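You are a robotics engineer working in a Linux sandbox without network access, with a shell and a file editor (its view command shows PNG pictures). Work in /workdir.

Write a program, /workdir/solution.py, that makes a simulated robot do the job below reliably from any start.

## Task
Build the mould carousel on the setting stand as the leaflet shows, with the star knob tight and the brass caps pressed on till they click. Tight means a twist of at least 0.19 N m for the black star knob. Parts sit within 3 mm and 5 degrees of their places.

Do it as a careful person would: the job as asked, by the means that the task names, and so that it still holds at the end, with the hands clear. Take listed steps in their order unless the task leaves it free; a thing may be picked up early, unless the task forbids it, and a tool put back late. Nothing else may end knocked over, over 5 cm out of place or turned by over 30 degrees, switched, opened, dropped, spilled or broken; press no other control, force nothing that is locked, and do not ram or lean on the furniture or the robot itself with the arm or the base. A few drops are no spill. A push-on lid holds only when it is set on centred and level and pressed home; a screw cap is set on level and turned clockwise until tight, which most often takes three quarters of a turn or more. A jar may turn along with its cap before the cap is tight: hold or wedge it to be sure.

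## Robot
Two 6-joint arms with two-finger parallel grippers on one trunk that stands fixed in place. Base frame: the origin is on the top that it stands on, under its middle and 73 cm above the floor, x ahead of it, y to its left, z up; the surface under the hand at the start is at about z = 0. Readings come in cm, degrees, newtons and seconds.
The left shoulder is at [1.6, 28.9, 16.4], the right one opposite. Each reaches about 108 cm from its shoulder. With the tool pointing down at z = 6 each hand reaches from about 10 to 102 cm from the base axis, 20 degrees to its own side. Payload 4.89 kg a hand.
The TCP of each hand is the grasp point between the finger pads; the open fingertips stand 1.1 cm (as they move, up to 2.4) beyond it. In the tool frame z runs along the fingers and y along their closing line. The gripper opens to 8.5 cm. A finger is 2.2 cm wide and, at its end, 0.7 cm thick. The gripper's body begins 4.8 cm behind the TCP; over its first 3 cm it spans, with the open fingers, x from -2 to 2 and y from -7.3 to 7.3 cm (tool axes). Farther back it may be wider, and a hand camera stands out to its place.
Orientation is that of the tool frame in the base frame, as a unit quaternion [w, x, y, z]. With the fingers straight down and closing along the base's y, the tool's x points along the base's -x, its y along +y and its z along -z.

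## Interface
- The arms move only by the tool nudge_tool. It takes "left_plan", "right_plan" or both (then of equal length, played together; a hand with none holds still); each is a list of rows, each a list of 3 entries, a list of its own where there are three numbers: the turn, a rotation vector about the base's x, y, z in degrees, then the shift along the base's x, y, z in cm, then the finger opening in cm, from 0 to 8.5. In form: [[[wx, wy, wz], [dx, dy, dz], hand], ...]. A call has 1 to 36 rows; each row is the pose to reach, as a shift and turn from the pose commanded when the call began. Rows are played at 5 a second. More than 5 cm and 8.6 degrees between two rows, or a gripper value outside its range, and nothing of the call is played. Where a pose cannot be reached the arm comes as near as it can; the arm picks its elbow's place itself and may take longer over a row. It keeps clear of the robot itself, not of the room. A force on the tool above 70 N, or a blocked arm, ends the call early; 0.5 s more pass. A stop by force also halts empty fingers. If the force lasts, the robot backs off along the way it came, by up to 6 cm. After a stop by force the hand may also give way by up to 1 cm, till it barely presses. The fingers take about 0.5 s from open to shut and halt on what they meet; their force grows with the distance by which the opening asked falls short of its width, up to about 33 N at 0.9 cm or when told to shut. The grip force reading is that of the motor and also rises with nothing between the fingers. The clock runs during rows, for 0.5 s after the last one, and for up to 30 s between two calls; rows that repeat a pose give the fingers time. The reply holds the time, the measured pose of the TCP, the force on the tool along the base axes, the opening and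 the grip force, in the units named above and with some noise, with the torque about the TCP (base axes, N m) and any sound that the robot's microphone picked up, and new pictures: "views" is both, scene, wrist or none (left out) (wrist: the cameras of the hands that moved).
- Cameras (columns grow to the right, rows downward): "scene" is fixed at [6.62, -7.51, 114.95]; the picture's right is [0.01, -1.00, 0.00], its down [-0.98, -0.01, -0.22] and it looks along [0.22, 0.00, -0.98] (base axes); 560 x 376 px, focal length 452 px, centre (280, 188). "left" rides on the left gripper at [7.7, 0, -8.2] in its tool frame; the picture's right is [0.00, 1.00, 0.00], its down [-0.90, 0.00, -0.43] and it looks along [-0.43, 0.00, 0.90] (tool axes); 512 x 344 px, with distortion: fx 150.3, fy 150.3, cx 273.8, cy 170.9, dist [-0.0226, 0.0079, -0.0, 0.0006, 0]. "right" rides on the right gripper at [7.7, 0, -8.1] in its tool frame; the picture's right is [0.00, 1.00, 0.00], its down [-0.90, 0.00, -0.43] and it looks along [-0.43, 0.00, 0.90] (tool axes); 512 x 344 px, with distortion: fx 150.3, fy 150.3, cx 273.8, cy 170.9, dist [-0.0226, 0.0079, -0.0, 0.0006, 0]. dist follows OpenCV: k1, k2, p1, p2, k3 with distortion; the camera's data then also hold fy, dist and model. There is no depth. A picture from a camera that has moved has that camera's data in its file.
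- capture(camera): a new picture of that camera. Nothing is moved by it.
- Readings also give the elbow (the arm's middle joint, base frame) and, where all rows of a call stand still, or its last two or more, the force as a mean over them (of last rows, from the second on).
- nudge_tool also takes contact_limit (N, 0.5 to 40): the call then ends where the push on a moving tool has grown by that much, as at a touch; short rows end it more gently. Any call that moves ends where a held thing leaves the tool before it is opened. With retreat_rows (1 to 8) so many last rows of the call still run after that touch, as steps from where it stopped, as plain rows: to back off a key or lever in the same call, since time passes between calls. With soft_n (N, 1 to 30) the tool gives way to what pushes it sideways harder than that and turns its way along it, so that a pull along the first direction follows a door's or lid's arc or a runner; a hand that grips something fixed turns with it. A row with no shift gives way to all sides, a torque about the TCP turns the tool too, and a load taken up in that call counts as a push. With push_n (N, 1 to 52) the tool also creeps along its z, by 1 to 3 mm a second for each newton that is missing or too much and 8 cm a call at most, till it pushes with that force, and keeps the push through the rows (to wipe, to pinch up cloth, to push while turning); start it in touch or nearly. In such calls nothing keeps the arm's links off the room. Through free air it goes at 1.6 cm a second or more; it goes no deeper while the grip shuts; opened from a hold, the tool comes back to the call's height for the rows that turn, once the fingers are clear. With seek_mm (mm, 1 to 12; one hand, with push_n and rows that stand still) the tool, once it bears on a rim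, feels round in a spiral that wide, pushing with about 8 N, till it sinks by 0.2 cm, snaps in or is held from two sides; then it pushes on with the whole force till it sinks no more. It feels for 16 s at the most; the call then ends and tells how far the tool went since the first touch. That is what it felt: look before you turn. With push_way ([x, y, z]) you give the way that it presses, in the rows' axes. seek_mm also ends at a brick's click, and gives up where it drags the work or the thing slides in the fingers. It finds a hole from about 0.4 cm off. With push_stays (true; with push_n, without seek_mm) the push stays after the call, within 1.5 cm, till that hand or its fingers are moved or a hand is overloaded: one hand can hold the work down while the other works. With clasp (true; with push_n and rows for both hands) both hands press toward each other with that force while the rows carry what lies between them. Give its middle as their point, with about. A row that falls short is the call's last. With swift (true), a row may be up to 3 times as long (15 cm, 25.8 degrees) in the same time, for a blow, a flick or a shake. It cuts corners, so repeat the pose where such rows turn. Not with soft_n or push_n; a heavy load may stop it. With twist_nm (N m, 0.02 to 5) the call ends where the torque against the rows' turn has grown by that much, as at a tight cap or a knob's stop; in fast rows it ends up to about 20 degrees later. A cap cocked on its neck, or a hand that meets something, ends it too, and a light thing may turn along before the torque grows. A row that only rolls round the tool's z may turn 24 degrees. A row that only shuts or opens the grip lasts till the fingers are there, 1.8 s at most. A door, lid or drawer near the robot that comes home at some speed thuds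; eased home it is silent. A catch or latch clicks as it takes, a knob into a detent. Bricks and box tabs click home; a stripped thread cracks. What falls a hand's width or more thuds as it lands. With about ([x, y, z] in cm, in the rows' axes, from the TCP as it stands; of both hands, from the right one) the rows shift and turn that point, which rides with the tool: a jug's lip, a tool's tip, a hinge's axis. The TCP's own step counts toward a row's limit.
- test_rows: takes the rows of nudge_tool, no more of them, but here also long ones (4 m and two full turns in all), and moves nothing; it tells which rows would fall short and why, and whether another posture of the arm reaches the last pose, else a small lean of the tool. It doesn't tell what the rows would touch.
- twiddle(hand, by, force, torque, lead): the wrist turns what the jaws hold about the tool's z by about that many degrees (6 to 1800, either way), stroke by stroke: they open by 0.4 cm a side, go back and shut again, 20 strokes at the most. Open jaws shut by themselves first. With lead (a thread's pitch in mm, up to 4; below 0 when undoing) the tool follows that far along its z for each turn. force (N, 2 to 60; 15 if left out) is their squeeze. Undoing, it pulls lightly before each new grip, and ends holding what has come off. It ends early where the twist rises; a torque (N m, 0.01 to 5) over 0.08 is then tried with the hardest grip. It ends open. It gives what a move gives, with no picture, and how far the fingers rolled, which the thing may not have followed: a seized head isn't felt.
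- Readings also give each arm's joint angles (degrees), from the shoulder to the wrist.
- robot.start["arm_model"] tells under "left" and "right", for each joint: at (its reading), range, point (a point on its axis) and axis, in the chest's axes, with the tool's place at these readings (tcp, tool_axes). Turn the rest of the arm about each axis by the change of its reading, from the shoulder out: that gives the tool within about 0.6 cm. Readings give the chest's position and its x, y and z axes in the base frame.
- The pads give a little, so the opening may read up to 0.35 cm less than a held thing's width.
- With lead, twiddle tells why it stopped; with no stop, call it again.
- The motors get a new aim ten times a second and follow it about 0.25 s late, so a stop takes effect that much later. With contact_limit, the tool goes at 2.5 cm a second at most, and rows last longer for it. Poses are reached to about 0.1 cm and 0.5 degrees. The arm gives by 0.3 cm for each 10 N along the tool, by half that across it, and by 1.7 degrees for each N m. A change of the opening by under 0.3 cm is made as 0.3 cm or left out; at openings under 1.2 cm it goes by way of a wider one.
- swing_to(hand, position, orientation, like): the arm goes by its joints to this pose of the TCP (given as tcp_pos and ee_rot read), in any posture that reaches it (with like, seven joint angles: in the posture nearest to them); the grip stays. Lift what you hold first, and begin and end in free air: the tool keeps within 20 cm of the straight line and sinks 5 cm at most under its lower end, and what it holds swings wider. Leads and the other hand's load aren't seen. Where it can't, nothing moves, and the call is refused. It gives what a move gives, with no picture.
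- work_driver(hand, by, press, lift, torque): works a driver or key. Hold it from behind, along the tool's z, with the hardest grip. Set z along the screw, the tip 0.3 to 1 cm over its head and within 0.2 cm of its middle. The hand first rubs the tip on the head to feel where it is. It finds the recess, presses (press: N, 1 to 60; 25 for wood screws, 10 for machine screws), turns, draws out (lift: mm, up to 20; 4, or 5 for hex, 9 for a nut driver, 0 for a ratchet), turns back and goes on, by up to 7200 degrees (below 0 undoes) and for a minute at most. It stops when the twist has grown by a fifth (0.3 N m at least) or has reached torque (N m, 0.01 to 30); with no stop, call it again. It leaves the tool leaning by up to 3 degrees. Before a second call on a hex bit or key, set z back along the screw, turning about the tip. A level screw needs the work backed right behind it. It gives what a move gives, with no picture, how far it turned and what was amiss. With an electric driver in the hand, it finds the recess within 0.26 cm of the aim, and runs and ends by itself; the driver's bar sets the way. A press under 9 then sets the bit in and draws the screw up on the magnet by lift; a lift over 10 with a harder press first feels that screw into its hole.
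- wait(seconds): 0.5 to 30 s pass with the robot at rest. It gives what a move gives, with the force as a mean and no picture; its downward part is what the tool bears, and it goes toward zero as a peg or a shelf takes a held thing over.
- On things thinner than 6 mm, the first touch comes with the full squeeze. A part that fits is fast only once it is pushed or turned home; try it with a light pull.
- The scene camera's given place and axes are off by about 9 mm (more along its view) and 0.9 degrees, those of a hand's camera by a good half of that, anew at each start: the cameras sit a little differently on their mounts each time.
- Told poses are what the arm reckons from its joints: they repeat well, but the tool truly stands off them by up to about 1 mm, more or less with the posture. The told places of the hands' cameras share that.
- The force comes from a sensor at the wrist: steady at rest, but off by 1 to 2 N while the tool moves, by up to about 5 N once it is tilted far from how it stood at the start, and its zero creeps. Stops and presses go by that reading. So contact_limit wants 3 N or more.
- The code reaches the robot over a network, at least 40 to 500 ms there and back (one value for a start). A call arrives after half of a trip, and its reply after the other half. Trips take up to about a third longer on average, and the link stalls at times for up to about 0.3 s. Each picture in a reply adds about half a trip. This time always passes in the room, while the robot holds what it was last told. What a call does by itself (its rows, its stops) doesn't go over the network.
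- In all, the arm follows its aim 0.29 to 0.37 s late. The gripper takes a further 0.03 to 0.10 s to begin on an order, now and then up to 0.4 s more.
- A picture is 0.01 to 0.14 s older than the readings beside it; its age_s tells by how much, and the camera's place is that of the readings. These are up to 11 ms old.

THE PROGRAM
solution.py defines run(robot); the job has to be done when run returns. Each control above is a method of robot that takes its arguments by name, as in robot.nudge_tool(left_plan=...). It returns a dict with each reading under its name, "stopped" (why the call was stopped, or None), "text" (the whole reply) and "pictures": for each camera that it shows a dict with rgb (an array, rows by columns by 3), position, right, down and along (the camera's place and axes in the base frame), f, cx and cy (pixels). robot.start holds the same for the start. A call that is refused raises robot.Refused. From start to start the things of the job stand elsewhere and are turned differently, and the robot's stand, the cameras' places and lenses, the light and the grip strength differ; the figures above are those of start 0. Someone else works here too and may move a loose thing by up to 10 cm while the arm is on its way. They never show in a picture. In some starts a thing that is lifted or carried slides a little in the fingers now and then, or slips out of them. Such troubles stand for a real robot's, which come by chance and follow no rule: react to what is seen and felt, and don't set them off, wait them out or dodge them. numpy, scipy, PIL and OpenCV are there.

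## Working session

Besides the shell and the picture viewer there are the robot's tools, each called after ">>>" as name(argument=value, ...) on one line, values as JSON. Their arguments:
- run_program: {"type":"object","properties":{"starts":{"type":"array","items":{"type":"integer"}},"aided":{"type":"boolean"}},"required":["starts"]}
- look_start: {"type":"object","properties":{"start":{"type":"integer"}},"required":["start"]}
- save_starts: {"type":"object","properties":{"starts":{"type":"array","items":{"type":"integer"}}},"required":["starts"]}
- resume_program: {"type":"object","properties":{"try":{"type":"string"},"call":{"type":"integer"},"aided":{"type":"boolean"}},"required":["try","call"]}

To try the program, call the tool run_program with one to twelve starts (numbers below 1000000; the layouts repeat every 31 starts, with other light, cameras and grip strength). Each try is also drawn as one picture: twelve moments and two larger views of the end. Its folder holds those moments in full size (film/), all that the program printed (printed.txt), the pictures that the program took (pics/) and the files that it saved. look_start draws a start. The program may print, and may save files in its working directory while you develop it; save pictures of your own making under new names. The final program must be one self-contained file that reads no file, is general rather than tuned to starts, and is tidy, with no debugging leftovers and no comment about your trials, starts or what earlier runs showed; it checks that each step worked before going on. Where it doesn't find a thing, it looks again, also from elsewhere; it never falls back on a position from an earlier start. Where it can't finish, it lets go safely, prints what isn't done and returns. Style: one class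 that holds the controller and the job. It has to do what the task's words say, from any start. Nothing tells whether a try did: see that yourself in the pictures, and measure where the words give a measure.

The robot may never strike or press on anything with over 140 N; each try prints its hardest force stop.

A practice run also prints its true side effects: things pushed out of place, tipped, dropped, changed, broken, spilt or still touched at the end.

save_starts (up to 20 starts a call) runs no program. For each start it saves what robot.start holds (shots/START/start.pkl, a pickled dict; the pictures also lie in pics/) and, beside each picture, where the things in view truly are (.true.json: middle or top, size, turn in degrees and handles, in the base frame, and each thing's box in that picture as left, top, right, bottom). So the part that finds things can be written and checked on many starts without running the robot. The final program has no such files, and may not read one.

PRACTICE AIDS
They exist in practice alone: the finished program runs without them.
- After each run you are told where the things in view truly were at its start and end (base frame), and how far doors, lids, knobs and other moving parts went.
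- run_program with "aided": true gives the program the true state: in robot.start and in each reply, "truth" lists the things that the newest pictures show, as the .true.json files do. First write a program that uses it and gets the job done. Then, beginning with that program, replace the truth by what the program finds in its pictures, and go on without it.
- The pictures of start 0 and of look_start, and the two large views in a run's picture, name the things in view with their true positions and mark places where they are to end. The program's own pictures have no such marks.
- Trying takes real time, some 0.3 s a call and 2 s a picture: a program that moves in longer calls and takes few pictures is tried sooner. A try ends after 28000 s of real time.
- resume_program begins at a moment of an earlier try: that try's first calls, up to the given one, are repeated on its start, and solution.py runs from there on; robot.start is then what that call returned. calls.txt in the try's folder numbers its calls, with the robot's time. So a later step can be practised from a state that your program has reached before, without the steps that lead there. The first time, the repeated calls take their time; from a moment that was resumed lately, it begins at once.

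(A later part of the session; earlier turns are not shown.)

```bash
cd /workdir && cat src/g_world.py
```

```text
    # ------------------------------------------------------------------ what stands where

    @staticmethod
    def group(sightings, within):
        """Sorts sightings into lists that each show one thing, the nearest sighting first."""
        groups = []
        for sighting in sorted(sightings, key=lambda one: one.distance):
            for group in groups:
                if group[0].kind == sighting.kind and np.linalg.norm(group[0].place - sighting.place) < within:
                    group.append(sighting)
                    break
            else:
                groups.append([sighting])
        return groups

    def calibrate(self, hand, sightings):
        """Finds how a camera sits on its mount, from the same parts seen in many of its pictures."""
        sightings = [one for one in sightings if one.picture.camera == hand]
        for within in (2.6, 1.2, 0.6):
            for one in sightings:
                one.pixel = self.project(one.picture, one.place + PARTS[one.kind].height * UP)
            groups = [group for group in self.group(sightings, within)
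                      if len(group) > 1 and PARTS[group[0].kind].bore]
            heights = [PARTS[group[0].kind].height for group in groups]

            def misfit(values):
                tops = np.column_stack([values[6:].reshape(-1, 2), heights])
                return np.concatenate([0.3 * values[:6]] + [
                    self.project(one.picture, top, values[:6]) - one.pixel
                    for group, top in zip(groups, tops) for one in group])

            first = np.concatenate([self.mount[hand]] + [group[0].place[:2] for group in groups])
            self.mount[hand] = least_squares(misfit, first, loss="cauchy", f_scale=within / 3, max_nfev=20).x[:6]
            for one in sightings:
                place = self.back_project(one.picture, one.pixel, PARTS[one.kind].height)[0] * [1, 1, 0]
                one.place = self.fit_resting([one.picture], one.kind, place, one.yaw, 0.25)[0]

    def find_leaflet(self, pictures):
        """Place and yaw of the leaflet that leans behind the stand, or None."""
        slope = np.radians(LEAFLET_SLOPE)
        rise = np.array([np.cos(slope), 0, np.sin(slope)])
        half = LEAFLET_WIDTH / 2
        rim = np.array([[0, y, 0] for y in np.linspace(-half + 1, half - 1, 12)]
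                       + [length * rise + [0, y, 0] for y in (-half, half) for length in np.arange(2, 24, 4)])
        inward = np.array([rise] * 12 + [[0, 1, 0]] * 6 + [[0, -1, 0]] * 6)
        x, y, yaw = (v.ravel() for v in np.meshgrid(
            np.arange(6, 30, 1.0), np.arange(-16, 17, 1.0), np.arange(-15, 16, 3.0)))
        places, frames = self.stand.place + np.column_stack([x, y, 0 * x]), self.turn(yaw[:, None] * UP)
        score = 0.0
        for picture in pictures:
            paper = ~picture.table & picture.clear & (picture.tone.mean(2) > np.median(picture.tone))
            inner, outer = (self.project(picture, places[:, None] + (rim + side * inward) @ frames.transpose(0, 2, 1))
                            for side in (1.0, -1.0))
            score += (self.sample(paper, inner) * self.sample(picture.table, outer)).sum(1)
        if score.max() < 20:
            return None
        place, yaw = self.fit_resting(pictures, "leaflet", places[score.argmax()], yaw[score.argmax()], 1.0, 3.0)
        return SimpleNamespace(place=place, yaw=yaw)

    def carve(self, picture):
        """Strikes out the space through which the picture shows the bare table."""
        points = self.unseen_origin + np.argwhere(self.unseen)
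        rays = points - self.camera_pose(picture)[0]
        lengths = np.linalg.norm(rays, axis=1)
        bare = ndimage.binary_closing(picture.table, np.ones((2, 2))) & picture.clear
        gap = self.sample(ndimage.distance_transform_edt(bare), self.project(picture, points))
        self.unseen[self.unseen] = (gap < 1 + 0.55 * picture.focal[0] / lengths) | (rays[:, 2] > -0.35 * lengths)

    def map_clutter(self):
        """Whatever may stand on the table and is neither a part nor the stand, the leaflet or the robot."""
        ground = self.unseen_origin + np.insert(np.indices(self.unseen.shape[:2]), 2, 0, 0).transpose(1, 2, 0)
        known = [(*SHOULDER[:2] * MIRROR[hand][:2], 15) for hand in HANDS] + [(0, 0, 11)]
        known += [(*self.middle(thing)[:2], self.extent(thing)[0] + 1.8) for thing in self.loose + [self.stand]]
        self.unseen[self.room_distance(ground) < 2.5] = False
        for x, y, radius in known:
            self.unseen[np.hypot(ground[..., 0] - x, ground[..., 1] - y) < radius] = False
        self.unseen = np.logical_and.accumulate(self.unseen, axis=2)
        self.clutter = cKDTree(np.vstack([self.unseen_origin + np.argwhere(self.unseen), -99 * UP]))

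    def amid_fixtures(self, thing):
        """Whether a thing is where the survey showed neither the table nor a part, and so is likely no part."""
        footprint = self.middle(thing) + np.multiply.outer([0.8, 1.7], self.heading(np.arange(0, 360, 30.0)))
        return self.sample(self.fixtures.T, (footprint - self.unseen_origin)[..., :2]).mean() > 0.65

    def posts(self, ignore=()):
        """Upright cylinders (x, y, radius, bottom, top) that cover the parts and the stand above its foot."""
        x, y, _ = self.stand.place
        index_pin = self.stand.place + INDEX_CIRCLE * self.heading(self.stand.index)
        posts = [(x, y, DISC_RADIUS, 0, DISC_TOP), (x, y, SPINDLE_RADIUS, 0, SPINDLE_TOP),
                 (x, y, STUD_RADIUS, 0, STUD_TOP), (*index_pin[:2], 0.25, 0, INDEX_TOP)]
        for thing in self.loose + self.fitted:
            if any(thing is other for other in ignore):
                continue
            x, y, bottom = self.middle(thing)
            radius, height = self.extent(thing)
            if thing.kind == "cup" and not thing.tilt:
                posts.append((x, y, (radius + PARTS["cup"].top) / 2, bottom, bottom + height))
                height /= 2
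            posts.append((x, y, radius, bottom, bottom + height))
            if thing.kind == "plate":
                posts.append((x, y, HUB_RADIUS, bottom, bottom + HUB_HEIGHT))
                posts += [(*pin[:2], PIN_RADIUS, bottom, bottom + PIN_HEIGHT)
                          for pin in thing.place + PIN_CIRCLE * self.heading(thing.yaw + FIFTHS)]
        return posts

    def by_plate(self, thing):
        """Whether a loose part is on or under the fitted plate."""
        away = np.hypot(*(self.middle(thing) - self.stand.place)[:2])
        return self.plate() is not None and away < PARTS["plate"].foot + self.extent(thing)[0]

    def overhung(self, thing):
        return self.by_plate(thing) and self.middle(thing)[2] < PARTS["plate"].seat

    def notice(self, picture, lost=()):
        """Brings the list of loose parts up to date with a picture; gives the parts that it shows."""
        shown = []
        kinds = [kind for kind in COUNTS if sum(thing.kind == kind for thing in self.fitted) < COUNTS[kind]]
        for seen in self.spot(picture, kinds, lost):
            if self.misfit(seen) or (self.amid_fixtures(seen) and (seen.tilt or seen.kind not in self.overlooked)):
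                continue
            near = [thing for thing in self.loose if thing.kind == seen.kind
                    and np.linalg.norm(self.middle(thing) - self.middle(seen)) < 1.6 * PARTS[thing.kind].foot]
            thing = near[0] if near else SimpleNamespace(kind=seen.kind, votes=0, tilt=None)
            if not near:
                self.loose.append(thing)
            if thing.tilt != seen.tilt or thing.votes <= 0:
                thing.tilt, thing.distance, thing.doubtful = seen.tilt, np.inf, True
            if (seen.distance < max(thing.distance, 22)
                    or np.linalg.norm(thing.place - seen.place) > 0.025 * seen.distance):
                thing.place, thing.yaw, thing.distance = seen.place, seen.yaw, seen.distance
            thing.votes = max(thing.votes, 0) + (2 if seen.distance < 27 else 1)
            shown.append(thing)
        self.loose = [thing for thing in self.loose
                      if any(thing is other for other in shown) or not self.gone(picture, thing)]
        self.map_clutter()
        return shown

    def doubt(self, thing):
        """Notes that a part has not turned out to be as it was seen."""
        self.misfits.append((thing.kind, self.middle(thing)))
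        thing.doubtful = True
        if self.misfit(thing):
            thing.votes, thing.doubtful = 0, False

    def misfit(self, thing):
        """Whether such a part at this place has been in doubt too often to be believed."""
        return sum(kind == thing.kind and np.linalg.norm(spot - self.middle(thing)) < 2.5
                   for kind, spot in self.misfits) > 2

    def gone(self, picture, thing):
        """Whether the picture shows bare table where this part was."""
        return self.sample(picture.table & picture.clear, self.project(picture, self.face(thing))).mean() > 0.6

    def find_index_pin(self, pictures):
        """The direction from the spindle to the red pin, which stands square to the stand's foot."""
        angles = self.stand.yaw + np.arange(0, 360, 45.0)
        points = (self.stand.place + INDEX_CIRCLE * self.heading(angles)[:, None]
                  + np.linspace(DISC_TOP + 0.4, INDEX_TOP - 0.2, 5)[:, None] * UP)
        redness = sum(self.sample(-(picture.green + picture.blue / 2) * picture.clear,
                                  self.project(picture, points)).mean(1) for picture in pictures)
        return angles[redness.argmax()]

    def gather(self, sightings):
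        """Takes the stand and the loose parts from the sightings of many pictures."""
        things = [SimpleNamespace(kind=group[0].kind, place=np.median([one.place for one in group[:5]], 0),
                                  yaw=group[0].yaw, tilt=0, distance=group[0].distance, votes=len(group),
                                  doubtful=len(group) < 3)
                  for group in self.group(sightings, 1.5)]
        things.sort(key=lambda thing: -thing.votes)
        self.loose = []
        for thing in things:
            if thing.kind == "stand":
                self.stand = self.stand or SimpleNamespace(**vars(thing), index=0.0)
            elif self.missing(thing.kind) > 0:
                if all(np.linalg.norm(thing.place - other.place) > 2.2 for other in self.loose):
                    self.loose.append(thing)

    def missing(self, kind):
        return COUNTS[kind] - sum(thing.kind == kind and thing.votes > 0 for thing in self.loose + self.fitted)

    def survey(self):
        """Looks over the whole table from above, then at the stand from close by with each hand."""
        pictures = [self.prepare(hand, self.robot.start["pictures"][hand]) for hand in HANDS]
        self.find_walls(pictures)
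        sightings = []
        for shift, turn in ((0, 0), (6, 120), (-6, 240)):
            for hand, x, from_wall, yaw in SURVEY_VIEWS:
                y = self.side_wall + from_wall if from_wall else SHOULDER[1] + 14
                picture = self.go_and_look(hand, [x + shift, y + shift], yaw + turn, UNSURVEYED_HEIGHT + 5)
                if picture:
                    pictures.append(picture)
                    sightings += self.spot(picture, PARTS)
            for hand in HANDS:
                self.calibrate(hand, sightings)
            self.gather(sightings)
            if self.stand:
                break
        else:
            raise Setback("the setting stand was not found")
        self.find_walls(pictures)
        self.leaflet = self.find_leaflet(pictures[2:])
        self.unseen_origin = np.array([-2, self.side_wall + 1, 0.6])
        self.unseen = np.ones((int(self.back_wall + 2), int(90 - self.side_wall), int(UNSURVEYED_HEIGHT)), bool)
        for picture in pictures:
            self.carve(picture)
        self.map_clutter()
        close = {}
        for hand in HANDS:
            close[hand] = self.circle(hand, self.stand.place, STUD_TOP + 6)
            sightings += [one for picture in close[hand] for one in self.spot(picture, COUNTS)]
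            self.calibrate(hand, sightings)
        self.gather(sightings)
        for hand in HANDS:
            self.spindle[hand], self.stand.yaw = self.fit_resting(
                close[hand], "stand", self.stand.place, self.stand.yaw, 0.6, 3.0)
        self.stand.place = np.mean(list(self.spindle.values()), 0)
        self.stand.index = self.find_index_pin(close["left"] + close["right"])
        self.map_clutter()
        self.fixtures = self.unseen[..., 0].copy()
        self.overlooked = {kind for kind in COUNTS if self.missing(kind) > 0}

    def circle(self, hand, spot, height):
        """Pictures of a spot from three sides, so that the camera's errors cancel."""
        pictures = [self.go_and_look(hand, spot, yaw, height) for yaw in (-120, 0, 120)]
        return [picture for picture in pictures if picture]

    def looker(self, spot):
        """The hand that is best placed to look at a spot."""
        axes = self.tool(np.arange(0, 360, 45.0))

        def cost(hand):
            over_it = self.joints_for(hand, np.tile([*spot[:2], 18], (len(axes), 1)), axes)
            return (12 * self.parked(hand) + 30 * (self.clearance(hand, over_it, 8.5).max() < 1)
                    + abs(np.linalg.norm(spot[:2] - (SHOULDER * MIRROR[hand])[:2]) - 55))

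        return min(HANDS, key=cost)

    def examine(self, thing):
        """Finds from three sides whether a part is there, and whether it stands, lies or is upside down."""
        kind, spot = thing.kind, self.middle(thing)
        pictures = self.circle(self.looker(spot), spot, spot[2] + PARTS[kind].hold + self.rise(kind) + 5)
        pictures = [picture for picture in pictures if not self.hidden(picture, spot, kind)
                    and self.sample(picture.clear, self.project(picture, spot + UP)) > 0.5]
        for _ in range(2):
            fits = [self.settle(pictures, kind, spot, tilt) for tilt in [0, *FALLEN.get(kind, ())]]
            best = max(fits, key=lambda seen: self.likeness(pictures, seen))
            if np.linalg.norm(self.middle(best) - spot) < 0.6:
                break
            spot = self.middle(best)
        agreeing = sum(self.looks_like(picture, best, not self.amid_fixtures(best)) for picture in pictures)
        rivals = [self.settle(pictures, other.kind, self.middle(other), other.tilt, [other.yaw])
                  for other in self.loose if other.kind != kind and np.linalg.norm(self.middle(other) - spot) < 2.5]
        sure = 2 * agreeing >= max(len(pictures), 1) and all(
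            self.likeness(pictures, rival) < self.likeness(pictures, best) for rival in rivals)
        vars(thing).update(vars(best), distance=20.0, doubtful=False, votes=4 * sure)
        if not sure:
            self.misfits.append((kind, spot))
        self.note("examined", kind, thing.place, thing.yaw, thing.tilt, agreeing, len(pictures), np.array([self.likeness(pictures, seen) for seen in fits]))

    def settle_doubts(self):
        """Examines the doubtful parts, as long as some of their kind are not accounted for."""
        for thing in sorted(self.loose, key=lambda one: -one.votes):
            if thing.doubtful and COUNTS[thing.kind] > sum(
                    one.kind == thing.kind and one.votes > 0 and not one.doubtful for one in self.loose + self.fitted):
                if self.overhung(thing):
                    thing.doubtful = False
                else:
                    self.examine(thing)
        sure = [thing for thing in self.loose if thing.votes > 0 and not thing.doubtful]
        self.loose = sure + [thing for thing in self.loose if not self.by_plate(thing) and all(
            np.linalg.norm(self.middle(thing) - self.middle(one)) > self.extent(one)[0] + 1 for one in sure)]

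    def search(self, kind, near):
        """Looks round a place, under the plate and all over the table; tells whether one more such part is known."""
        missing = self.missing(kind)
        xs, ys = np.arange(8, self.back_wall, 24), np.arange(self.side_wall + 12, self.stand.place[1] + 55, 24)
        spots = np.stack(np.meshgrid(xs, ys), -1).reshape(-1, 2)
        views = [(spot, self.random.uniform(0, 360), 21) for spot in spots]
        views += [(self.stand.place[:2] + 19 * self.heading(angle)[:2], angle + self.random.choice([-115, 115]), 10)
                  for angle in np.arange(0, 360, 60) + self.random.uniform(0, 60)]
        views.sort(key=lambda view: np.linalg.norm(view[0] - near[:2]))
        first = self.random.uniform(0, 120)
        for spot, yaw, height in [(near[:2], first + turn, 21) for turn in (0, 120, 240)] + views:
            picture = self.go_and_look(self.looker(spot), spot, yaw, height)
            if picture:
                self.carve(picture)
                self.notice(picture, [kind])
            missing = max(missing, self.missing(kind))
            if self.missing(kind) < missing:
                return True
        self.overlooked.add(kind)
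        return False
```

```bash
cd /workdir && cat src/i_fit.py
```

```text
    # ------------------------------------------------------------------ fitting

    def seat(self, hand, kind, pin):
        """Where a part's foot belongs, as this arm reckons places."""
        place = self.spindle[hand] + PARTS[kind].seat * UP
        return place if pin is None else place + PIN_CIRCLE * self.heading(self.plate().yaw + FIFTHS[pin])

    def plate(self):
        """The plate once it is fitted, else None."""
        return next((thing for thing in self.fitted if thing.kind == "plate"), None)

    def best_seating(self, hand, kind, pin, offset, own_axes):
        """Cost, TCP and tool axes of the best way to hold a part as low on its seat as the palm allows."""
        yaws = self.stand.index + 36 + FIFTHS if kind == "plate" else np.arange(0, 360, 7.5)
        axes = self.turn(yaws[:, None] * UP) @ own_axes.T
        tcp = self.seat(hand, kind, pin) - axes @ offset
        if pin is None:
            tcp[:, 2] = np.maximum(tcp[:, 2], STUD_TOP + 0.4 - PALM)
        above = self.entry(kind) + HOVER - PARTS[kind].seat
        under = [thing for thing in self.fitted if kind == "cap" and thing.kind == "cup" and thing.pin == pin]
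        cost = self.rate(hand, tcp, axes, PARTS[kind].width + 1.2, np.linspace(0.4 * UP, above * UP, 4), under)
        return cost.min(), tcp[cost.argmin()], axes[cost.argmin()]

    @staticmethod
    def entry(kind):
        """The height of the tip that a part is slid over."""
        return PARTS["plate"].seat + PIN_HEIGHT if COUNTS[kind] > 1 else STUD_TOP

    def fetch(self, kind, pin):
        """Takes a part from straight above, by a hand that can fit it; moves or rights it first if need be."""
        upright = self.tool(0.0)
        fitters = {hand: self.best_seating(hand, kind, pin, self.grip_point(kind, upright), upright.T)[0]
                   for hand in HANDS}
        if np.isinf(min(fitters.values())):
            raise Setback(f"neither hand has room to fit the {kind}")
        for _ in range(7):
            self.settle_doubts()
            ways = []
            for thing in self.loose:
                for hand in HANDS if thing.kind == kind and thing.votes > 0 and not thing.doubtful else ():
                    extra = 0.5 * self.parked(hand)
                    direct = np.inf if thing.tilt else self.best_grip(hand, thing, False).cost + fitters[hand]
                    ways.append((direct + extra, hand, thing, False))
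                    if direct > 7:
                        ways.append((self.best_grip(hand, thing, True).cost + 8 + extra, hand, thing, True))
            if not ways:
                raise Setback(f"no loose {kind} is to be seen")
            cost, hand, thing, leaning = min(ways, key=lambda way: way[0])
            if np.isinf(cost):
                self.make_room(thing)
                continue
            self.take(hand, thing, leaning)
            if not leaning:
                return
            self.set_aside(min(fitters, key=fitters.get))
        raise Setback(f"the {kind} could not be taken from above")

    def make_room(self, thing):
        """Looks closer at what hems a part in, then plans nearer to the robot's links, at last pushes the part out."""
        for picture in () if self.overhung(thing) else self.circle(self.looker(thing.place), thing.place, STUD_TOP + 6):
            self.carve(picture)
            self.notice(picture, [thing.kind])
        if not any(thing is other for other in self.loose):
            return
        for leeway in np.arange(0, 1.7, 0.15):
            self.leeway = leeway
            if any(np.isfinite(self.best_grip(hand, thing, True).cost) for hand in HANDS):
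                return
        self.shove(thing)

    def carry(self, pin):
        """Carries the held part over its seat, with the hand turned as suits the seat."""
        hand, kind = self.held.hand, self.held.thing.kind
        cost, _, axes = self.best_seating(hand, kind, pin, self.held.offset, self.held.axes)
        if np.isinf(cost):
            raise Setback(f"no room to fit the {kind}")
        self.held.seating, self.clicked = axes, False
        self.hover(pin)

    def hover(self, pin):
        hand, kind, axes = self.held.hand, self.held.thing.kind, self.held.seating
        over = self.seat(hand, kind, pin) * [1, 1, 0] + (self.entry(kind) + HOVER) * UP
        self.travel(hand, over - axes @ self.held.offset, axes)
        self.twist_zero = self.slide(hand, (0, 0, 0), rest=2)[hand + "_torque"][2]

    def fasten(self, pin):
        """Makes the held part fast on its seat, if it is of such a kind, and lets go of it."""
        hand, kind = self.held.hand, self.held.thing.kind
        if kind == "knob":
            self.screw_knob()
        if kind == "cap":
            self.press_cap()
            self.centre_plate(pin)
        thing = self.let_go(self.entry(kind) + HOVER - self.foot()[2])
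        if kind == "plate":
            thing.yaw -= (thing.yaw - self.stand.index) % 72 - 36
        thing.place, thing.pin = self.seat(hand, kind, pin), pin
        self.fitted.append(thing)
        self.note("seen", kind, self.take_picture(hand).camera)

    def aim(self, pin):
        """Looks where the held part's seat is, since the plate has play."""
        hand, kind, picture = self.held.hand, self.held.thing.kind, self.check_hold()
        if pin is None:
            return self.seat(hand, kind, pin)
        place, yaw = self.fit_resting(
            [picture], "carousel", self.seat(hand, "plate", None), self.plate().yaw, 0.25, 4.5)
        self.note("aim", place - self.spindle[hand], (yaw - self.plate().yaw + 180) % 360 - 180)
        place += PIN_CIRCLE * self.heading(yaw + FIFTHS[pin]) - self.held.aside * self.pose(hand)[1][:, 1]
        return np.append(place[:2], PARTS[kind].seat)

    def slide_on(self, pin):
        """Lowers the held part over its pin or the spindle as far as it goes, feeling for the way if need be."""
        hand, kind, axes = self.held.hand, self.held.thing.kind, self.held.seating
        for width in (4, 7):
            seat = self.aim(pin)
            lowest = max(seat[2], self.entry(kind) + 0.4 - PALM - self.held.offset[2])
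            home = {"knob": STUD_TOP + 0.15, "cap": seat[2] + 0.4}.get(kind, lowest + 0.2)
            self.go(hand, seat * [1, 1, 0] + (self.entry(kind) + 0.8) * UP - axes @ self.held.offset, axes, 0.04)
            for force in (5, 10):
                if force > 5 and self.foot()[2] > max(home, self.entry(kind) - 0.25):
                    self.push(hand, 4, seek_mm=width + 1)
                    self.note("seek", self.foot() - seat, "gently")
                if self.foot()[2] > home:
                    self.lower(hand, self.foot()[2] - max(lowest - 0.1, home - 0.35), force)
                    self.note("down", self.foot() - seat)
            for attempt in range(6):
                before = self.foot()[2]
                if before > home or kind == "knob":
                    self.push(hand, 9, seek_mm=width)
                    self.note("seek", self.foot() - seat)
                if kind == "plate" and home < self.foot()[2] < INDEX_TOP + 0.3:
                    self.feel_for_index(home)
                if not self.gripping(hand, kind):
                    raise Setback(f"the {kind} has left the fingers")
                if self.foot()[2] < home:
                    return
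                if self.foot()[2] > self.entry(kind) - 0.3 or (attempt and self.foot()[2] > before - 0.25):
                    break
            self.slide(hand, (self.entry(kind) + HOVER - self.foot()[2]) * UP, step=1.0, contact_limit=20)
        raise Setback(f"the {kind} does not slide on")

    def feel_for_index(self, home):
        """Turns the plate to and fro on the red pin till one of its holes drops over it."""
        for turn in (4, -8, 13, -18):
            rows = [(share * turn * UP, (0, 0, 0)) for share in np.linspace(0, 1, 2 * abs(turn) + 1)[1:]]
            self.play(self.held.hand, rows, push_n=5, twist_nm=0.15)
            self.note("index", self.foot())
            if self.foot()[2] < INDEX_TOP - 0.7:
                self.push(self.held.hand, 7)
            if self.foot()[2] < home:
                return

    def free_roll(self, hand, way):
        """How far the wrist can roll this way (1 is anticlockwise), in whole sixths of a turn."""
        tcp, axes = self.pose(hand)
        rolled = self.turn(way * np.arange(15, 241, 15.0)[:, None] * UP) @ axes
        joints = self.joints_for(hand, np.tile(tcp, (len(rolled), 1)), rolled)
        free = (self.clearance(hand, joints, PARTS["knob"].width + 1.4) > 0) & (np.abs(joints[:, 5]) < 2.6)
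        return 60 * (np.logical_and.accumulate(free).sum() // 4)

    def screw_knob(self):
        """Runs the knob down its thread stroke by stroke, then tightens it in small steps."""
        hand, width = self.held.hand, PARTS["knob"].width
        start, turned = self.foot()[2], 0
        while True:
            if turned > 360 * 12:
                raise Setback("the knob does not come tight")
            stroke = self.free_roll(hand, -1)
            if stroke:
                rows = [(-angle * UP, (0, 0, 0)) for angle in np.arange(7.5, stroke + 1, 7.5)]
                before = self.pose(hand)[1]
                if self.play(hand, rows, push_n=5, twist_nm=0.11)["stopped"]:
                    if self.tighten_knob():
                        self.note("tight", turned, start, self.foot())
                        return
                    stroke = -self.turn_between(before, self.pose(hand)[1])[2] % 360
                turned += stroke
                self.note("stroke", turned, self.foot(), self.readings[hand + "_torque"][2])
            if not self.gripping(hand, "knob"):
                raise Setback("the knob has left the fingers")
            foot = max(min(start, STUD_TOP) - THREAD_PITCH * turned / 360, PARTS["knob"].seat)
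            self.set_fingers(hand, width + 1.4)
            back = self.free_roll(hand, 1)
            axes = self.tool(self.yaw_of(self.pose(hand)[1]) + back)
            if back:
                self.play(hand, [(angle * UP, (0, 0, 0)) for angle in np.arange(20, back + 1, 20.0)])
            self.held.offset = self.grip_point("knob", axes)
            self.go(hand, self.spindle[hand] + foot * UP - axes @ self.held.offset, axes, 0.05)
            self.set_fingers(hand, width - 1.3)

    def tighten_knob(self):
        """Turns on in small steps while the knob resists; tells whether the twist was reached."""
        hand = self.held.hand
        for _ in range(10):
            twist = self.slide(hand, (0, 0, 0), rest=3)[hand + "_torque"][2] - self.twist_zero
            self.note("twist", twist)
            if twist > KNOB_TWIST:
                return True
            self.slide(hand, (0, 0, 0), -3 * UP)
        return False

    def press_cap(self):
        """Presses the held cap till it clicks, or till it withstands a light pull."""
        for force in (24, 34):
            self.push(self.held.hand, force)
            self.note("press", self.foot(), self.clicked)
            if self.clicked:
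                return
        if not self.holds_fast():
            raise Setback("the cap does not click")

    def centre_plate(self, pin):
        """Turns the plate, by the cap in the fingers, to the middle of its play on the red pin."""
        hand, along = self.held.hand, self.heading(self.plate().yaw + FIFTHS[pin] + 90)
        self.push(hand, 3)
        for _ in range(3):
            off = (self.seat(hand, "cap", pin) - self.foot()) @ along
            self.note("centre", off)
            if abs(off) < 0.06 or self.slide(hand, off * along, contact_limit=8)["stopped"]:
                return

    def holds_fast(self):
        """Tries the held part with a light pull, which takes it off its seat if it is loose."""
        hand, rise = self.held.hand, self.entry(self.held.thing.kind) + HOVER - self.foot()[2]
        self.slide(hand, 0.1 * UP, rest=2)
        return rise > 1 and bool(self.slide(hand, rise * UP, step=0.2, contact_limit=6)["stopped"])

    def clear_stand(self):
        """Moves away the parts that the plate would overhang."""
        for _ in range(12):
            self.settle_doubts()
            lost = [kind for kind in COUNTS if kind not in {"plate", *self.overlooked} and self.missing(kind) > 0]
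            if lost:
                self.search(lost[0], self.stand.place)
                continue
            near = [thing for thing in self.loose if thing.kind != "plate" and thing.votes > 0 and not thing.doubtful
                    and np.linalg.norm(thing.place - self.stand.place) < CLEAR_RADIUS]
            ways = [(self.best_grip(hand, thing, True).cost + 1.5 * self.parked(hand), hand, thing)
                    for thing in near for hand in HANDS]
            if not ways:
                return
            cost, hand, thing = min(ways, key=lambda way: way[0])
            if np.isinf(cost):
                self.make_room(thing)
                continue
            self.take(hand, thing, True)
            self.set_aside(min(HANDS, key=lambda one: np.linalg.norm(self.stand.place - SHOULDER * MIRROR[one])
                               - 10 * (one == hand)))

    # ------------------------------------------------------------------ the job

    def find_on_seat(self, pin):
        """Tells whether the part that left the fingers has slid onto its seat, and if so takes hold of it again."""
        hand, kind, axes = self.held.hand, self.held.thing.kind, self.held.seating
        part, seat = PARTS[kind], self.seat(hand, kind, pin)
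        self.held.offset = self.grip_point(kind, axes)
        self.hover(pin)
        if kind == "collar":
            picture = self.take_picture(hand)
            face = self.project(picture, self.face(SimpleNamespace(kind=kind, place=seat, yaw=0.0, tilt=0)))
            return self.sample(self.coloured(picture, kind), face).mean() > 0.7
        if not self.lower(hand, self.foot()[2] - seat[2] - {"knob": 0.6}.get(kind, 0.1)):
            self.set_fingers(hand, part.width - 1.3)
            if self.gripping(hand, kind):
                return True
            self.set_fingers(hand, part.width + 1.2)
        self.slide(hand, (self.entry(kind) + HOVER - self.foot()[2]) * UP, step=2.0)
        return False

    def recover(self, kind, pin):
        """After a setback: puts down what is held or looks for what is lost; tells whether it is on its seat."""
        if self.trying is not None:
            self.failed_poses.append(self.trying)
            self.trying = None
        had_hold = self.held is not None
        if had_hold:
            hand, kind, self.last_seen = self.held.hand, self.held.thing.kind, self.foot()
            near_seat = self.held.seating is not None and np.linalg.norm(
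                (self.foot() - self.seat(hand, kind, pin))[:2]) < 6
            if self.gripping(hand, kind):
                if near_seat and self.holds_fast():
                    return True
                self.set_aside(hand)
                return False
            self.set_fingers(hand, PARTS[kind].width + 1.2)
            if kind == "plate":
                self.slide(hand, (OVER_PLATE - self.pose(hand)[0][2]) * UP, step=2.0)
            elif near_seat and self.find_on_seat(pin):
                return True
            self.held = None
        if had_hold or self.missing(kind) > 0:
            near = self.stand.place if self.last_seen is None else self.last_seen
            if not (kind == "plate" and self.retrieve_plate(near)) and not self.search(kind, near):
                self.stir(kind)
        return False

    def retrieve_plate(self, near):
        """Finds the plate, and lays it on the table if it rests on anything else; tells whether that has worked."""
        for _ in range(2):
            pictures = self.circle(self.looker(near), near, OVER_PLATE)
            pose = self.find_dropped_plate(pictures) if pictures else None
            if pose is None:
                return False
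            near, own = pose
        flat = near[2] < 0.3
        self.note("plate", near, own[:, 2])
        plate = SimpleNamespace(kind="plate", place=near * [1, 1, not flat], yaw=self.yaw_of(own), tilt=0,
                                distance=np.inf, votes=4 * flat, doubtful=False)
        self.loose = [thing for thing in self.loose if thing.kind != "plate"] + [plate]
        if flat:
            return True
        opening, offset = PARTS["plate"].width + 2 * FINGER_GAP, self.grip_point("plate", self.tool(0.0))
        axes, way_out = own @ self.tool(np.arange(0, 360, 36.0)), (self.rise("plate") + 1) * own[:, 2]
        tcp, shifts = near - axes @ offset, np.linspace(0, way_out, 4)
        costs = {hand: self.rate(hand, tcp, axes, opening, shifts, [plate]) + self.failure_cost(tcp, axes)
                 for hand in HANDS}
        hand = min(HANDS, key=lambda one: costs[one].min())
        if np.isinf(costs[hand].min()):
            return False
        tcp, axes = self.trying = tcp[costs[hand].argmin()], axes[costs[hand].argmin()]
        self.opening[hand] = opening
        self.travel(hand, tcp + way_out, axes)
        self.go(hand, tcp + way_out, axes, 0.1)
        if self.slide(hand, -way_out, step=0.4, contact_limit=5)["stopped"]:
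            self.slide(hand, way_out)
            raise Setback("the fingers met something on the way to the plate")
        self.close_on(hand, plate, way_out)
        plate.votes = 4
        self.pick_up(hand, plate, way_out, offset=offset, aside=0.0, axes=axes.T @ own, tilt=0, pitch=0)
        self.set_aside(hand)
        return True

    def stir(self, kind):
        """Pushes at a thing that is much like the lost part but fits none of its poses, as when it leans on another."""
        odd = [thing for thing in self.loose
               if thing.kind == kind and self.misfit(thing) and not self.amid_fixtures(thing)]
        self.misfits = []
        if odd:
            self.shove(odd[0])

    def step(self, kind, pin):
        """Fits one part, trying anew after each setback."""
        setback, self.leeway, self.misfits = None, 0.0, []
        for _ in range(20):
            try:
                if not (setback and self.recover(kind, pin)):
                    if kind == "plate":
                        self.clear_stand()
                    self.fetch(kind, pin)
                    self.carry(pin)
                    self.slide_on(pin)
                self.fasten(pin)
                return
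            except Setback as error:
                self.note("SETBACK", str(error))
                setback = error
        raise setback

    def put_down(self):
        """Lets go safely of what is still held: on its pin, on a free spot, or on what is right under it."""
        hand, kind = self.held.hand, self.held.thing.kind
        threaded = self.held.seating is not None and self.foot()[2] < self.entry(kind) + 0.2
        if self.gripping(hand, kind) and not threaded:
            with suppress(Setback):
                return self.set_aside(hand)
            self.lower(hand, self.foot()[2])
        self.let_go(self.rise(kind) + 4)

    def build(self):
        """Does the job, leaves the hands clear and tells how far it got."""
        try:
            self.survey()
            for kind, pin in STEPS:
                self.step(kind, pin)
            print("The carousel is built: the knob is tight and all five caps are pressed on.")
        except Setback as error:
            undone = Counter(kind for kind, _ in STEPS[len(self.fitted):])
            print(f"Stopped: {error}. Not fitted:", ", ".join(f"{count} x {kind}" for kind, count in undone.items()))
        finally:
            if self.held is not None:
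                with suppress(Setback):
                    self.put_down()
            for hand in HANDS:
                with suppress(Setback):
                    self.park(hand)
```

```bash
cd /workdir && cat src/h_pick.py
```

```text
    # ------------------------------------------------------------------ taking and carrying

    def load_spheres(self, hand):
        """Spheres in the tool frame that cover what the hand holds, or None."""
        if self.held is None or self.held.hand != hand:
            return None
        part = PARTS[self.held.thing.kind]
        size = min(max(part.height / 2, 0.7), 1.2)
        rim = (part.foot - 0.7 * size) * self.heading(np.linspace(0, 360, int(4 * part.foot) + 1)[1:])
        centres = np.vstack([rim + z * UP for z in np.arange(0.6 * size, part.height + 0.1, 1.4 * size)])
        if self.held.thing.kind == "plate":
            centres = np.vstack([centres, 0.45 * rim + 0.4 * UP]
                                + [PIN_CIRCLE * self.heading(FIFTHS) + z * UP for z in (2.5, 4.5, 6.5)])
        return np.column_stack([self.held.offset + centres @ self.held.axes.T, np.full(len(centres), size)])

    def grip_point(self, kind, axes):
        """Where a part's foot lies in the tool frame when it is taken standing, with these tool axes."""
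        part, lean = PARTS[kind], axes[..., 2, 0]
        along = -FINGER_HALF_WIDTH * np.clip(2 * lean, -0.75, 0.75)
        drop = part.hold + np.abs(lean) * (FINGER_HALF_WIDTH - np.abs(along))
        tip = np.stack([along, 0 * along, self.fingertip(part.width) + 0 * along], -1)
        onward = np.cross(axes[..., :, 1], UP) * np.sign(lean)[..., None]
        deeper = 0.3 * min(part.height, 3) * lean[..., None] ** 2 * np.einsum("...ij,...i->...j", axes, onward)
        return tip - drop[..., None] * axes[..., 2, :] + deeper

    def turning_point(self, kind, tilts, pitches):
        """Where a fallen part's foot lies in the tool frame, for fingers that clear the table at both tilts."""
        angles = np.radians(np.stack(pitches, -1))
        ups = np.stack([np.sin(angles), -np.cos(angles)], -1)
        heights = (ups[..., 1] * self.fingertip(PARTS[kind].width) - FINGER_HALF_WIDTH * np.abs(ups[..., 0])
                   + [np.subtract(*self.posture(kind, tilt)) for tilt in tilts])
        return np.insert(np.linalg.solve(ups, heights[..., None])[..., 0], 1, 0.0, axis=-1)

    @staticmethod
    def rise(kind):
        """How far over its grip the hand looks at a part."""
        return (PIN_HEIGHT if kind == "plate" else PARTS[kind].height) - PARTS[kind].hold + 3.5

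    def rate(self, hand, tcp, axes, opening, shifts, ignore):
        """The cost of rows of poses from which the hand has to get to all these shifts; inf where it can't."""
        joints = self.joints_for(hand, tcp, axes)
        spare = np.where(np.isfinite(joints).all(1), 1.2, -1.0)
        for shift in shifts:
            free = spare > 0
            shifted = self.joints_for(hand, (tcp + shift)[free], axes[free])
            spare[free] = np.minimum(spare[free], self.clearance(hand, shifted, opening, ignore))
        stretch = np.maximum(0.6 - joints[:, 2], 0)
        return np.where(spare > 0, 3 * (1.2 - spare) + 0.3 * np.abs(joints[:, 5]) + 4 * stretch, np.inf)

    def failure_cost(self, tcp, axes):
        """The cost of rows of poses for the setbacks that the hand has had there; two rule a pose out."""
        count = sum((np.linalg.norm(tcp - failed_tcp, axis=1) < 3) & (np.abs(axes - failed_axes).max((1, 2)) < 0.5)
                    for failed_tcp, failed_axes in self.failed_poses)
        return np.array([0, 9, np.inf])[np.minimum(count, 2)]

    def standing_grips(self, thing, pitches, period):
        """Rows of ways to take a standing part.

        Each has the tool's axes, the part's foot in the base frame and in the tool frame, the part's yaw,
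        a cost, and the part's tilt and the tool's pitch at which the part is put down.
        """
        period = {"plate": 36, "knob": 60}.get(thing.kind, period)
        turns, pitches = (v.ravel() for v in np.meshgrid(np.arange(0, 360, period), pitches))
        axes = self.tool(thing.yaw + turns + 30 * (thing.kind == "knob"), pitches)
        return axes, thing.place, self.grip_point(thing.kind, axes), thing.yaw, np.abs(pitches) / 12, 0, pitches

    def turning_grips(self, thing, period):
        """Ways to take a fallen part so that a change of pitch stands it up, or lays it down if it is upside down."""
        kind, tilt, middling = thing.kind, thing.tilt, TURNING_PITCHES.mean()
        period = {"knob": 60}.get(kind, period) if tilt == 180 else 180
        turns, pitches = (v.ravel() for v in np.meshgrid(np.arange(0, 360, period), TURNING_PITCHES))
        goal = sorted(FALLEN[kind])[-2] if tilt == 180 else 0
        backward = pitches > middling if tilt == 180 or 180 not in FALLEN[kind] else turns == 0
        yaws = thing.yaw + turns + np.where(backward, 0, 180)
        after = pitches + np.where(backward, goal - tilt, tilt - goal)
        turnable = np.abs(after - middling) <= np.ptp(TURNING_PITCHES) / 2
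        return (self.tool(thing.yaw + turns + 30 * (period == 60), pitches),
                self.foot_for(kind, self.middle(thing), yaws, tilt),
                self.turning_point(kind, (tilt, goal), (pitches, after)), yaws,
                np.abs(pitches + after - 2 * middling) / 24 + 6 * ~turnable,
                np.where(turnable, goal, tilt), np.where(turnable, after, pitches))

    def endwise_grips(self, thing):
        """Ways to take a lying part by its two ends, which serve only to move it."""
        height = PARTS[thing.kind].height
        turns, pitches = (v.ravel() for v in np.meshgrid([90, 270], TURNING_PITCHES))
        axes = self.tool(thing.yaw + turns, pitches)
        offsets = (self.fingertip(height) - 0.9) * UP - height / 2 * self.frame(thing.yaw, thing.tilt)[:, 2] @ axes
        return axes, thing.place, offsets, thing.yaw, 9 + np.abs(pitches) / 24, thing.tilt, pitches

    def grips(self, thing, leaning):
        """Sets of ways to take a part, the usual ones first; there are none under the plate."""
        part = PARTS[thing.kind]
        if self.overhung(thing):
            return
        if not thing.tilt:
            yield self.standing_grips(thing, PITCHES if leaning else [0], 15)
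            if leaning:
                yield self.standing_grips(thing, TURNING_PITCHES, 2.5)
        else:
            yield self.turning_grips(thing, 15)
            if thing.tilt == 180:
                yield self.turning_grips(thing, 2.5)
            elif abs(part.height - part.width) < 0.6:
                yield self.endwise_grips(thing)

    def best_grip(self, hand, thing, leaning, liked=None):
        """The best way for this hand to take a part; its cost is inf if there is none."""
        opening = PARTS[thing.kind].width + 2 * FINGER_GAP
        shifts = np.linspace(0.2 * UP, self.rise(thing.kind) * UP, 4)
        for axes, feet, offsets, yaws, costs, tilts, pitches in self.grips(thing, leaning):
            tcp = feet - np.einsum("nij,nj->ni", axes, offsets)
            costs = costs + self.failure_cost(tcp, axes) + self.rate(hand, tcp, axes, opening, shifts, [thing])
            if liked is not None:
                costs -= 1.5 * (np.abs(axes - liked).max((1, 2)) < 0.1)
            best = costs.argmin()
            if np.isfinite(costs[best]):
                yaw, tilt, pitch = (v[best] for v in np.broadcast_arrays(yaws, tilts, pitches))
                return SimpleNamespace(cost=costs[best], tcp=tcp[best], axes=axes[best], offset=offsets[best],
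                                       yaw=yaw, tilt=tilt, pitch=pitch)
        return SimpleNamespace(cost=np.inf)

    def take(self, hand, thing, leaning):
        """Looks at a part from close above, takes it and lifts it."""
        kind, width, lift, liked = thing.kind, PARTS[thing.kind].width, self.rise(thing.kind) * UP, None
        for _ in range(4):
            grip = self.best_grip(hand, thing, leaning, liked)
            if np.isinf(grip.cost):
                raise Setback(f"no room to take the {kind}")
            tcp, axes = self.pose(hand)
            over_it = np.linalg.norm(grip.tcp + lift - tcp) < 1.2 and np.abs(grip.axes - axes).max() < 0.1
            if over_it and liked is not None:
                break
            self.opening[hand] = width + 2 * FINGER_GAP
            self.last_seen, self.trying = thing.place, (grip.tcp, grip.axes)
            self.travel(hand, grip.tcp + lift, grip.axes)
            if not any(thing is shown for shown in self.notice(self.take_picture(hand))) or thing.doubtful:
                self.doubt(thing)
                raise Setback(f"the {kind} is not where it was seen")
            if leaning and self.leeway and np.linalg.norm(thing.place - self.last_seen) < 0.3:
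                break
            liked = grip.axes
        else:
            self.doubt(thing)
            raise Setback(f"the {kind} does not keep its place")
        self.go(hand, grip.tcp + lift, grip.axes, 0.1)
        if self.lower(hand, self.pose(hand)[0][2] - grip.tcp[2]) and self.pose(hand)[0][2] > grip.tcp[2] + 0.2:
            self.slide(hand, lift)
            self.doubt(thing)
            raise Setback(f"the fingers met something on the way to the {kind}")
        if np.linalg.norm(self.pose(hand)[0] - grip.tcp) > 0.5:
            self.failed_poses.append(self.trying)
            raise Setback(f"the arm fell short of the {kind}")
        if grip.pitch and not thing.tilt and PARTS[kind].height <= 1 and self.lower(hand, 0.9, 3):
            # Leaning fingers have little of a flat part's side to hold, so they start from a touch of the table.
            self.slide(hand, 0.3 * UP)
        self.close_on(hand, thing, lift)
        picture = self.take_picture(hand)
        tcp, axes = self.pose(hand)
        place = np.append((tcp + axes @ grip.offset)[:2], thing.place[2])
        swing = 4.0 if kind in ("plate", "knob") and not thing.tilt else 0.0
        place, yaw = self.fit_resting([picture], kind, place, grip.yaw, 0.25, swing, thing.tilt)
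        error = axes.T @ (place - tcp) - grip.offset
        self.pick_up(hand, thing, lift, offset=grip.offset + error * [1, 0, 1], aside=error[1],
                     axes=axes.T @ self.frame(yaw, thing.tilt), tilt=grip.tilt, pitch=grip.pitch)

    def close_on(self, hand, thing, way_out):
        """Shuts the fingers on a part; where they miss it, they open again and the hand withdraws."""
        width = PARTS[thing.kind].width
        self.set_fingers(hand, width - 1.3)
        if not self.gripping(hand, thing.kind):
            self.set_fingers(hand, width + 2 * FINGER_GAP)
            self.slide(hand, way_out)
            self.doubt(thing)
            raise Setback(f"the fingers did not close on the {thing.kind}")

    def pick_up(self, hand, thing, way_out, **hold):
        """Notes how a part sits in the fingers and lifts it."""
        self.held = SimpleNamespace(hand=hand, thing=thing, seating=None, propped=False, **hold)
        self.loose, self.trying = [other for other in self.loose if other is not thing], None
        if self.slide(hand, way_out, step=2.0)["stopped"] or not self.gripping(hand, thing.kind):
            raise Setback(f"the {thing.kind} did not come up with the hand")

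    def gripping(self, hand, kind):
        return -0.6 < self.readings[hand + "_gripper_width"] - PARTS[kind].width < 0.65

    def foot(self):
        """Where the held part's foot is."""
        tcp, axes = self.pose(self.held.hand)
        return tcp + axes @ self.held.offset

    def check_hold(self):
        """Looks how far the held part has slid down in the fingers; gives a picture of what lies beyond it."""
        hand, kind = self.held.hand, self.held.thing.kind
        if not self.gripping(hand, kind):
            raise Setback(f"the {kind} has left the fingers")
        picture, part, axes = self.take_picture(hand), PARTS[kind], self.pose(hand)[1]
        place = self.foot() + self.held.aside * axes[:, 1]
        found = self.fit([picture], kind, place - 0.5 * UP, axes @ self.held.axes, [[0, 0, 0.8, 0, 0, 0]])[0]
        self.note("slip", kind, (place - found)[2], self.held.offset.copy(), self.held.aside)
        if (place - found)[2] > 0.12:
            self.held.offset += axes.T @ (found - place)
        rim = found + (part.foot + 0.15) * self.heading(np.arange(0, 360, 20.0))
        picture.clear &= ~self.covered(picture, np.vstack([rim, rim + part.height * UP]))
        return picture

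    def let_go(self, lift):
        """Opens the fingers and rises; gives the part, at the place where it was left."""
        hand, thing = self.held.hand, self.held.thing
        thing.place, thing.yaw = self.foot(), self.yaw_of(self.pose(hand)[1] @ self.held.axes)
        self.held = None
        self.set_fingers(hand, PARTS[thing.kind].width + 1.2)
        self.slide(hand, lift * UP, step=2.5)
        return thing

    def free_spots(self, kind, near):
        """Places on the table with room round them for a part and a hand, the nearest and roomiest first."""
        xs, ys = np.arange(14, self.back_wall - 10, 3.0), np.arange(self.side_wall + 12, 50, 3.0)
        spots = np.stack(np.broadcast_arrays(xs[:, None], ys, 0.0), -1).reshape(-1, 3)
        room = np.minimum(self.things_distance(spots + 0.3 * UP), self.room_distance(spots) - 4) - PARTS[kind].foot
        headroom = np.minimum(self.things_distance(spots + 12 * UP), self.room_distance(spots + 12 * UP))
        free = (room > 0.5) & (np.linalg.norm(spots - self.stand.place, axis=1) > CLEAR_RADIUS + 3)
        cost = (np.linalg.norm(spots - near, axis=1) - 6 * np.minimum(room, 5) - 5 * np.minimum(headroom, 11)
                + 60 * (room < 1.5))
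        for blocked in self.blocked_spots:
            cost += 90 * (np.hypot(*(spots - blocked).T[:2]) < PARTS[kind].foot + 6)
        return spots[free][np.argsort(cost[free])]

    def best_landing(self, taker):
        """TCP and tool axes that put the held part on a free spot, if possible one where this hand can take it well."""
        hand, kind, tilt = self.held.hand, self.held.thing.kind, self.held.tilt
        axes, landings = self.tool(np.arange(0, 360, 20.0), self.held.pitch), []
        for spot in self.free_spots(kind, self.foot() * [1, 1, 0])[:150]:
            place = spot + self.posture(kind, tilt)[0] * UP
            tcp = place - axes @ self.held.offset
            cost = self.rate(hand, tcp, axes, PARTS[kind].width + 1.2, (0.5 * UP, self.rise(kind) * UP), ())
            best = cost.argmin()
            if np.isfinite(cost[best]):
                there = SimpleNamespace(kind=kind, place=place, tilt=tilt, yaw=self.yaw_of(axes[best] @ self.held.axes))
                retaking = min(self.best_grip(taker, there, False).cost, 20)
                if cost[best] < 4 and retaking < 2:
                    return tcp[best], axes[best]
                landings.append((cost[best] + retaking, tcp[best], axes[best]))
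        if not landings:
            raise Setback(f"no free spot for the {kind}")
        return min(landings, key=lambda landing: landing[0])[1:]

    def set_aside(self, taker):
        """Puts the held part on the table, as upright as the grip allows, where this hand can take it well."""
        hand, kind, tilt = self.held.hand, self.held.thing.kind, self.held.tilt
        lift, rest = self.rise(kind), self.posture(kind, tilt)[0]
        tcp, axes = self.best_landing(taker)
        self.travel(hand, tcp + lift * UP, axes)
        self.lower(hand, self.foot()[2] - rest + 0.1)
        if not self.gripping(hand, kind):
            raise Setback(f"the {kind} has left the fingers")
        propped = self.foot()[2] > rest + 0.7
        if propped and not self.held.propped:
            self.held.propped = True
            self.blocked_spots.append(self.foot())
            self.slide(hand, lift * UP)
            raise Setback(f"something stands where the {kind} was to be put down")
        thing = self.let_go(lift)
        thing.place[2], thing.distance, thing.doubtful, thing.tilt = rest, np.inf, propped or bool(thing.tilt), tilt
        self.loose.append(thing)

    def huddle(self, thing):
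        """A loose part and those that all but touch it."""
        return [other for other in self.loose if np.linalg.norm(self.middle(other) - self.middle(thing))
                < self.extent(thing)[0] + self.extent(other)[0] + 1.5]

    def best_shove(self, hand, thing):
        """The best way for this hand's shut fingers to push a part to a place with more room."""
        middle, radius, touching = self.middle(thing), self.extent(thing)[0], self.huddle(thing)
        yaws, pitches, turns, lengths = (v.ravel() for v in np.meshgrid(
            np.arange(0, 360, 15), (-40, -20, 0, 20, 40, 55, 65, 72), (0, 70, 90, 110, 180, 250, 270, 290), (5, 9)))
        axes, ways = self.tool(yaws, pitches), self.heading(yaws + turns)
        along, lean = axes[:, :, 2], np.abs(axes[:, 2, :1])
        tips = middle - (radius + 1.7) * ways + 0.8 * along * [1, 1, 0] + (0.25 + FINGER_HALF_WIDTH * lean) * UP
        tcp, sweep, back = tips - self.fingertip(0) * along, (lengths[:, None] + 1) * ways, -7 * along
        track = middle + 0.4 * UP + np.linspace(0 * ways, lengths[:, None] * ways, 6)
        gaps = np.minimum(self.things_distance(track, touching), self.room_distance(track))
        ends = track[[0, -1]] * [1, 1, 0]
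        before, room = np.min([*(self.things_distance(ends + z * UP, touching) for z in (0.4, 5.3, 12)),
                               self.room_distance(ends) - 4,
                               *(np.hypot(*(ends - SHOULDER * side).T[:2]).T - 18 for side in MIRROR.values())], 0)
        cost = (2 * np.maximum(8 - room, 0) + np.abs(pitches) / 40 + 1.5 * (turns % 180 == 0) + 0.2 * lengths
                + self.failure_cost(tcp, axes))
        cost[(gaps.min(0) < min(gaps[0, 0], PARTS[thing.kind].foot) - 0.4) | (room < before + 1)] = np.inf
        coming = [share * back for share in (0, 0.33, 0.67, 1)]
        going = [share * sweep + out * back for share in (0.33, 0.67, 1) for out in (0, 0.5, 1)]
        for shifts, ignore in ((coming, ()), (going, touching)):
            left = np.isfinite(cost)
            cost[left] += self.rate(hand, tcp[left], axes[left], 0.0, [shift[left] for shift in shifts], ignore) / 2
        best = cost.argmin()
        return SimpleNamespace(cost=cost[best], hand=hand, thing=thing, tcp=tcp[best], axes=axes[best],
                               sweep=sweep[best], back=back[best])

    def shove(self, thing):
        """Pushes a part out of a place where it cannot be taken, and looks where it has got to."""
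        huddle = [one for one in self.huddle(thing) if one.kind != "plate" or one is thing]
        plan = min((self.best_shove(hand, one) for one in huddle for hand in HANDS),
                   key=lambda one: one.cost + 6 * (one.thing is not thing))
        self.note("shove", thing.kind, self.middle(thing), plan.cost, plan.hand, self.middle(plan.thing), plan.sweep, plan.back)
        self.last_seen = thing.place
        if np.isinf(plan.cost):
            thing.votes -= 4
            raise Setback(f"no room to take the {thing.kind}")
        self.failed_poses.append((plan.tcp, plan.axes))
        self.opening[plan.hand] = 0.0
        self.travel(plan.hand, plan.tcp + plan.back, plan.axes)
        self.go(plan.hand, plan.tcp + plan.back, plan.axes, 0.1)
        if not self.slide(plan.hand, -plan.back, step=0.4, contact_limit=6)["stopped"]:
            self.slide(plan.hand, plan.sweep, step=0.3, contact_limit=10)
        self.slide(plan.hand, plan.back - 0.05 * plan.sweep, step=1.5)
        self.loose = [other for other in self.loose if not any(other is one for one in huddle)]
        self.opening[plan.hand] = 8.5
        self.search(thing.kind, self.middle(thing) + plan.sweep)
```

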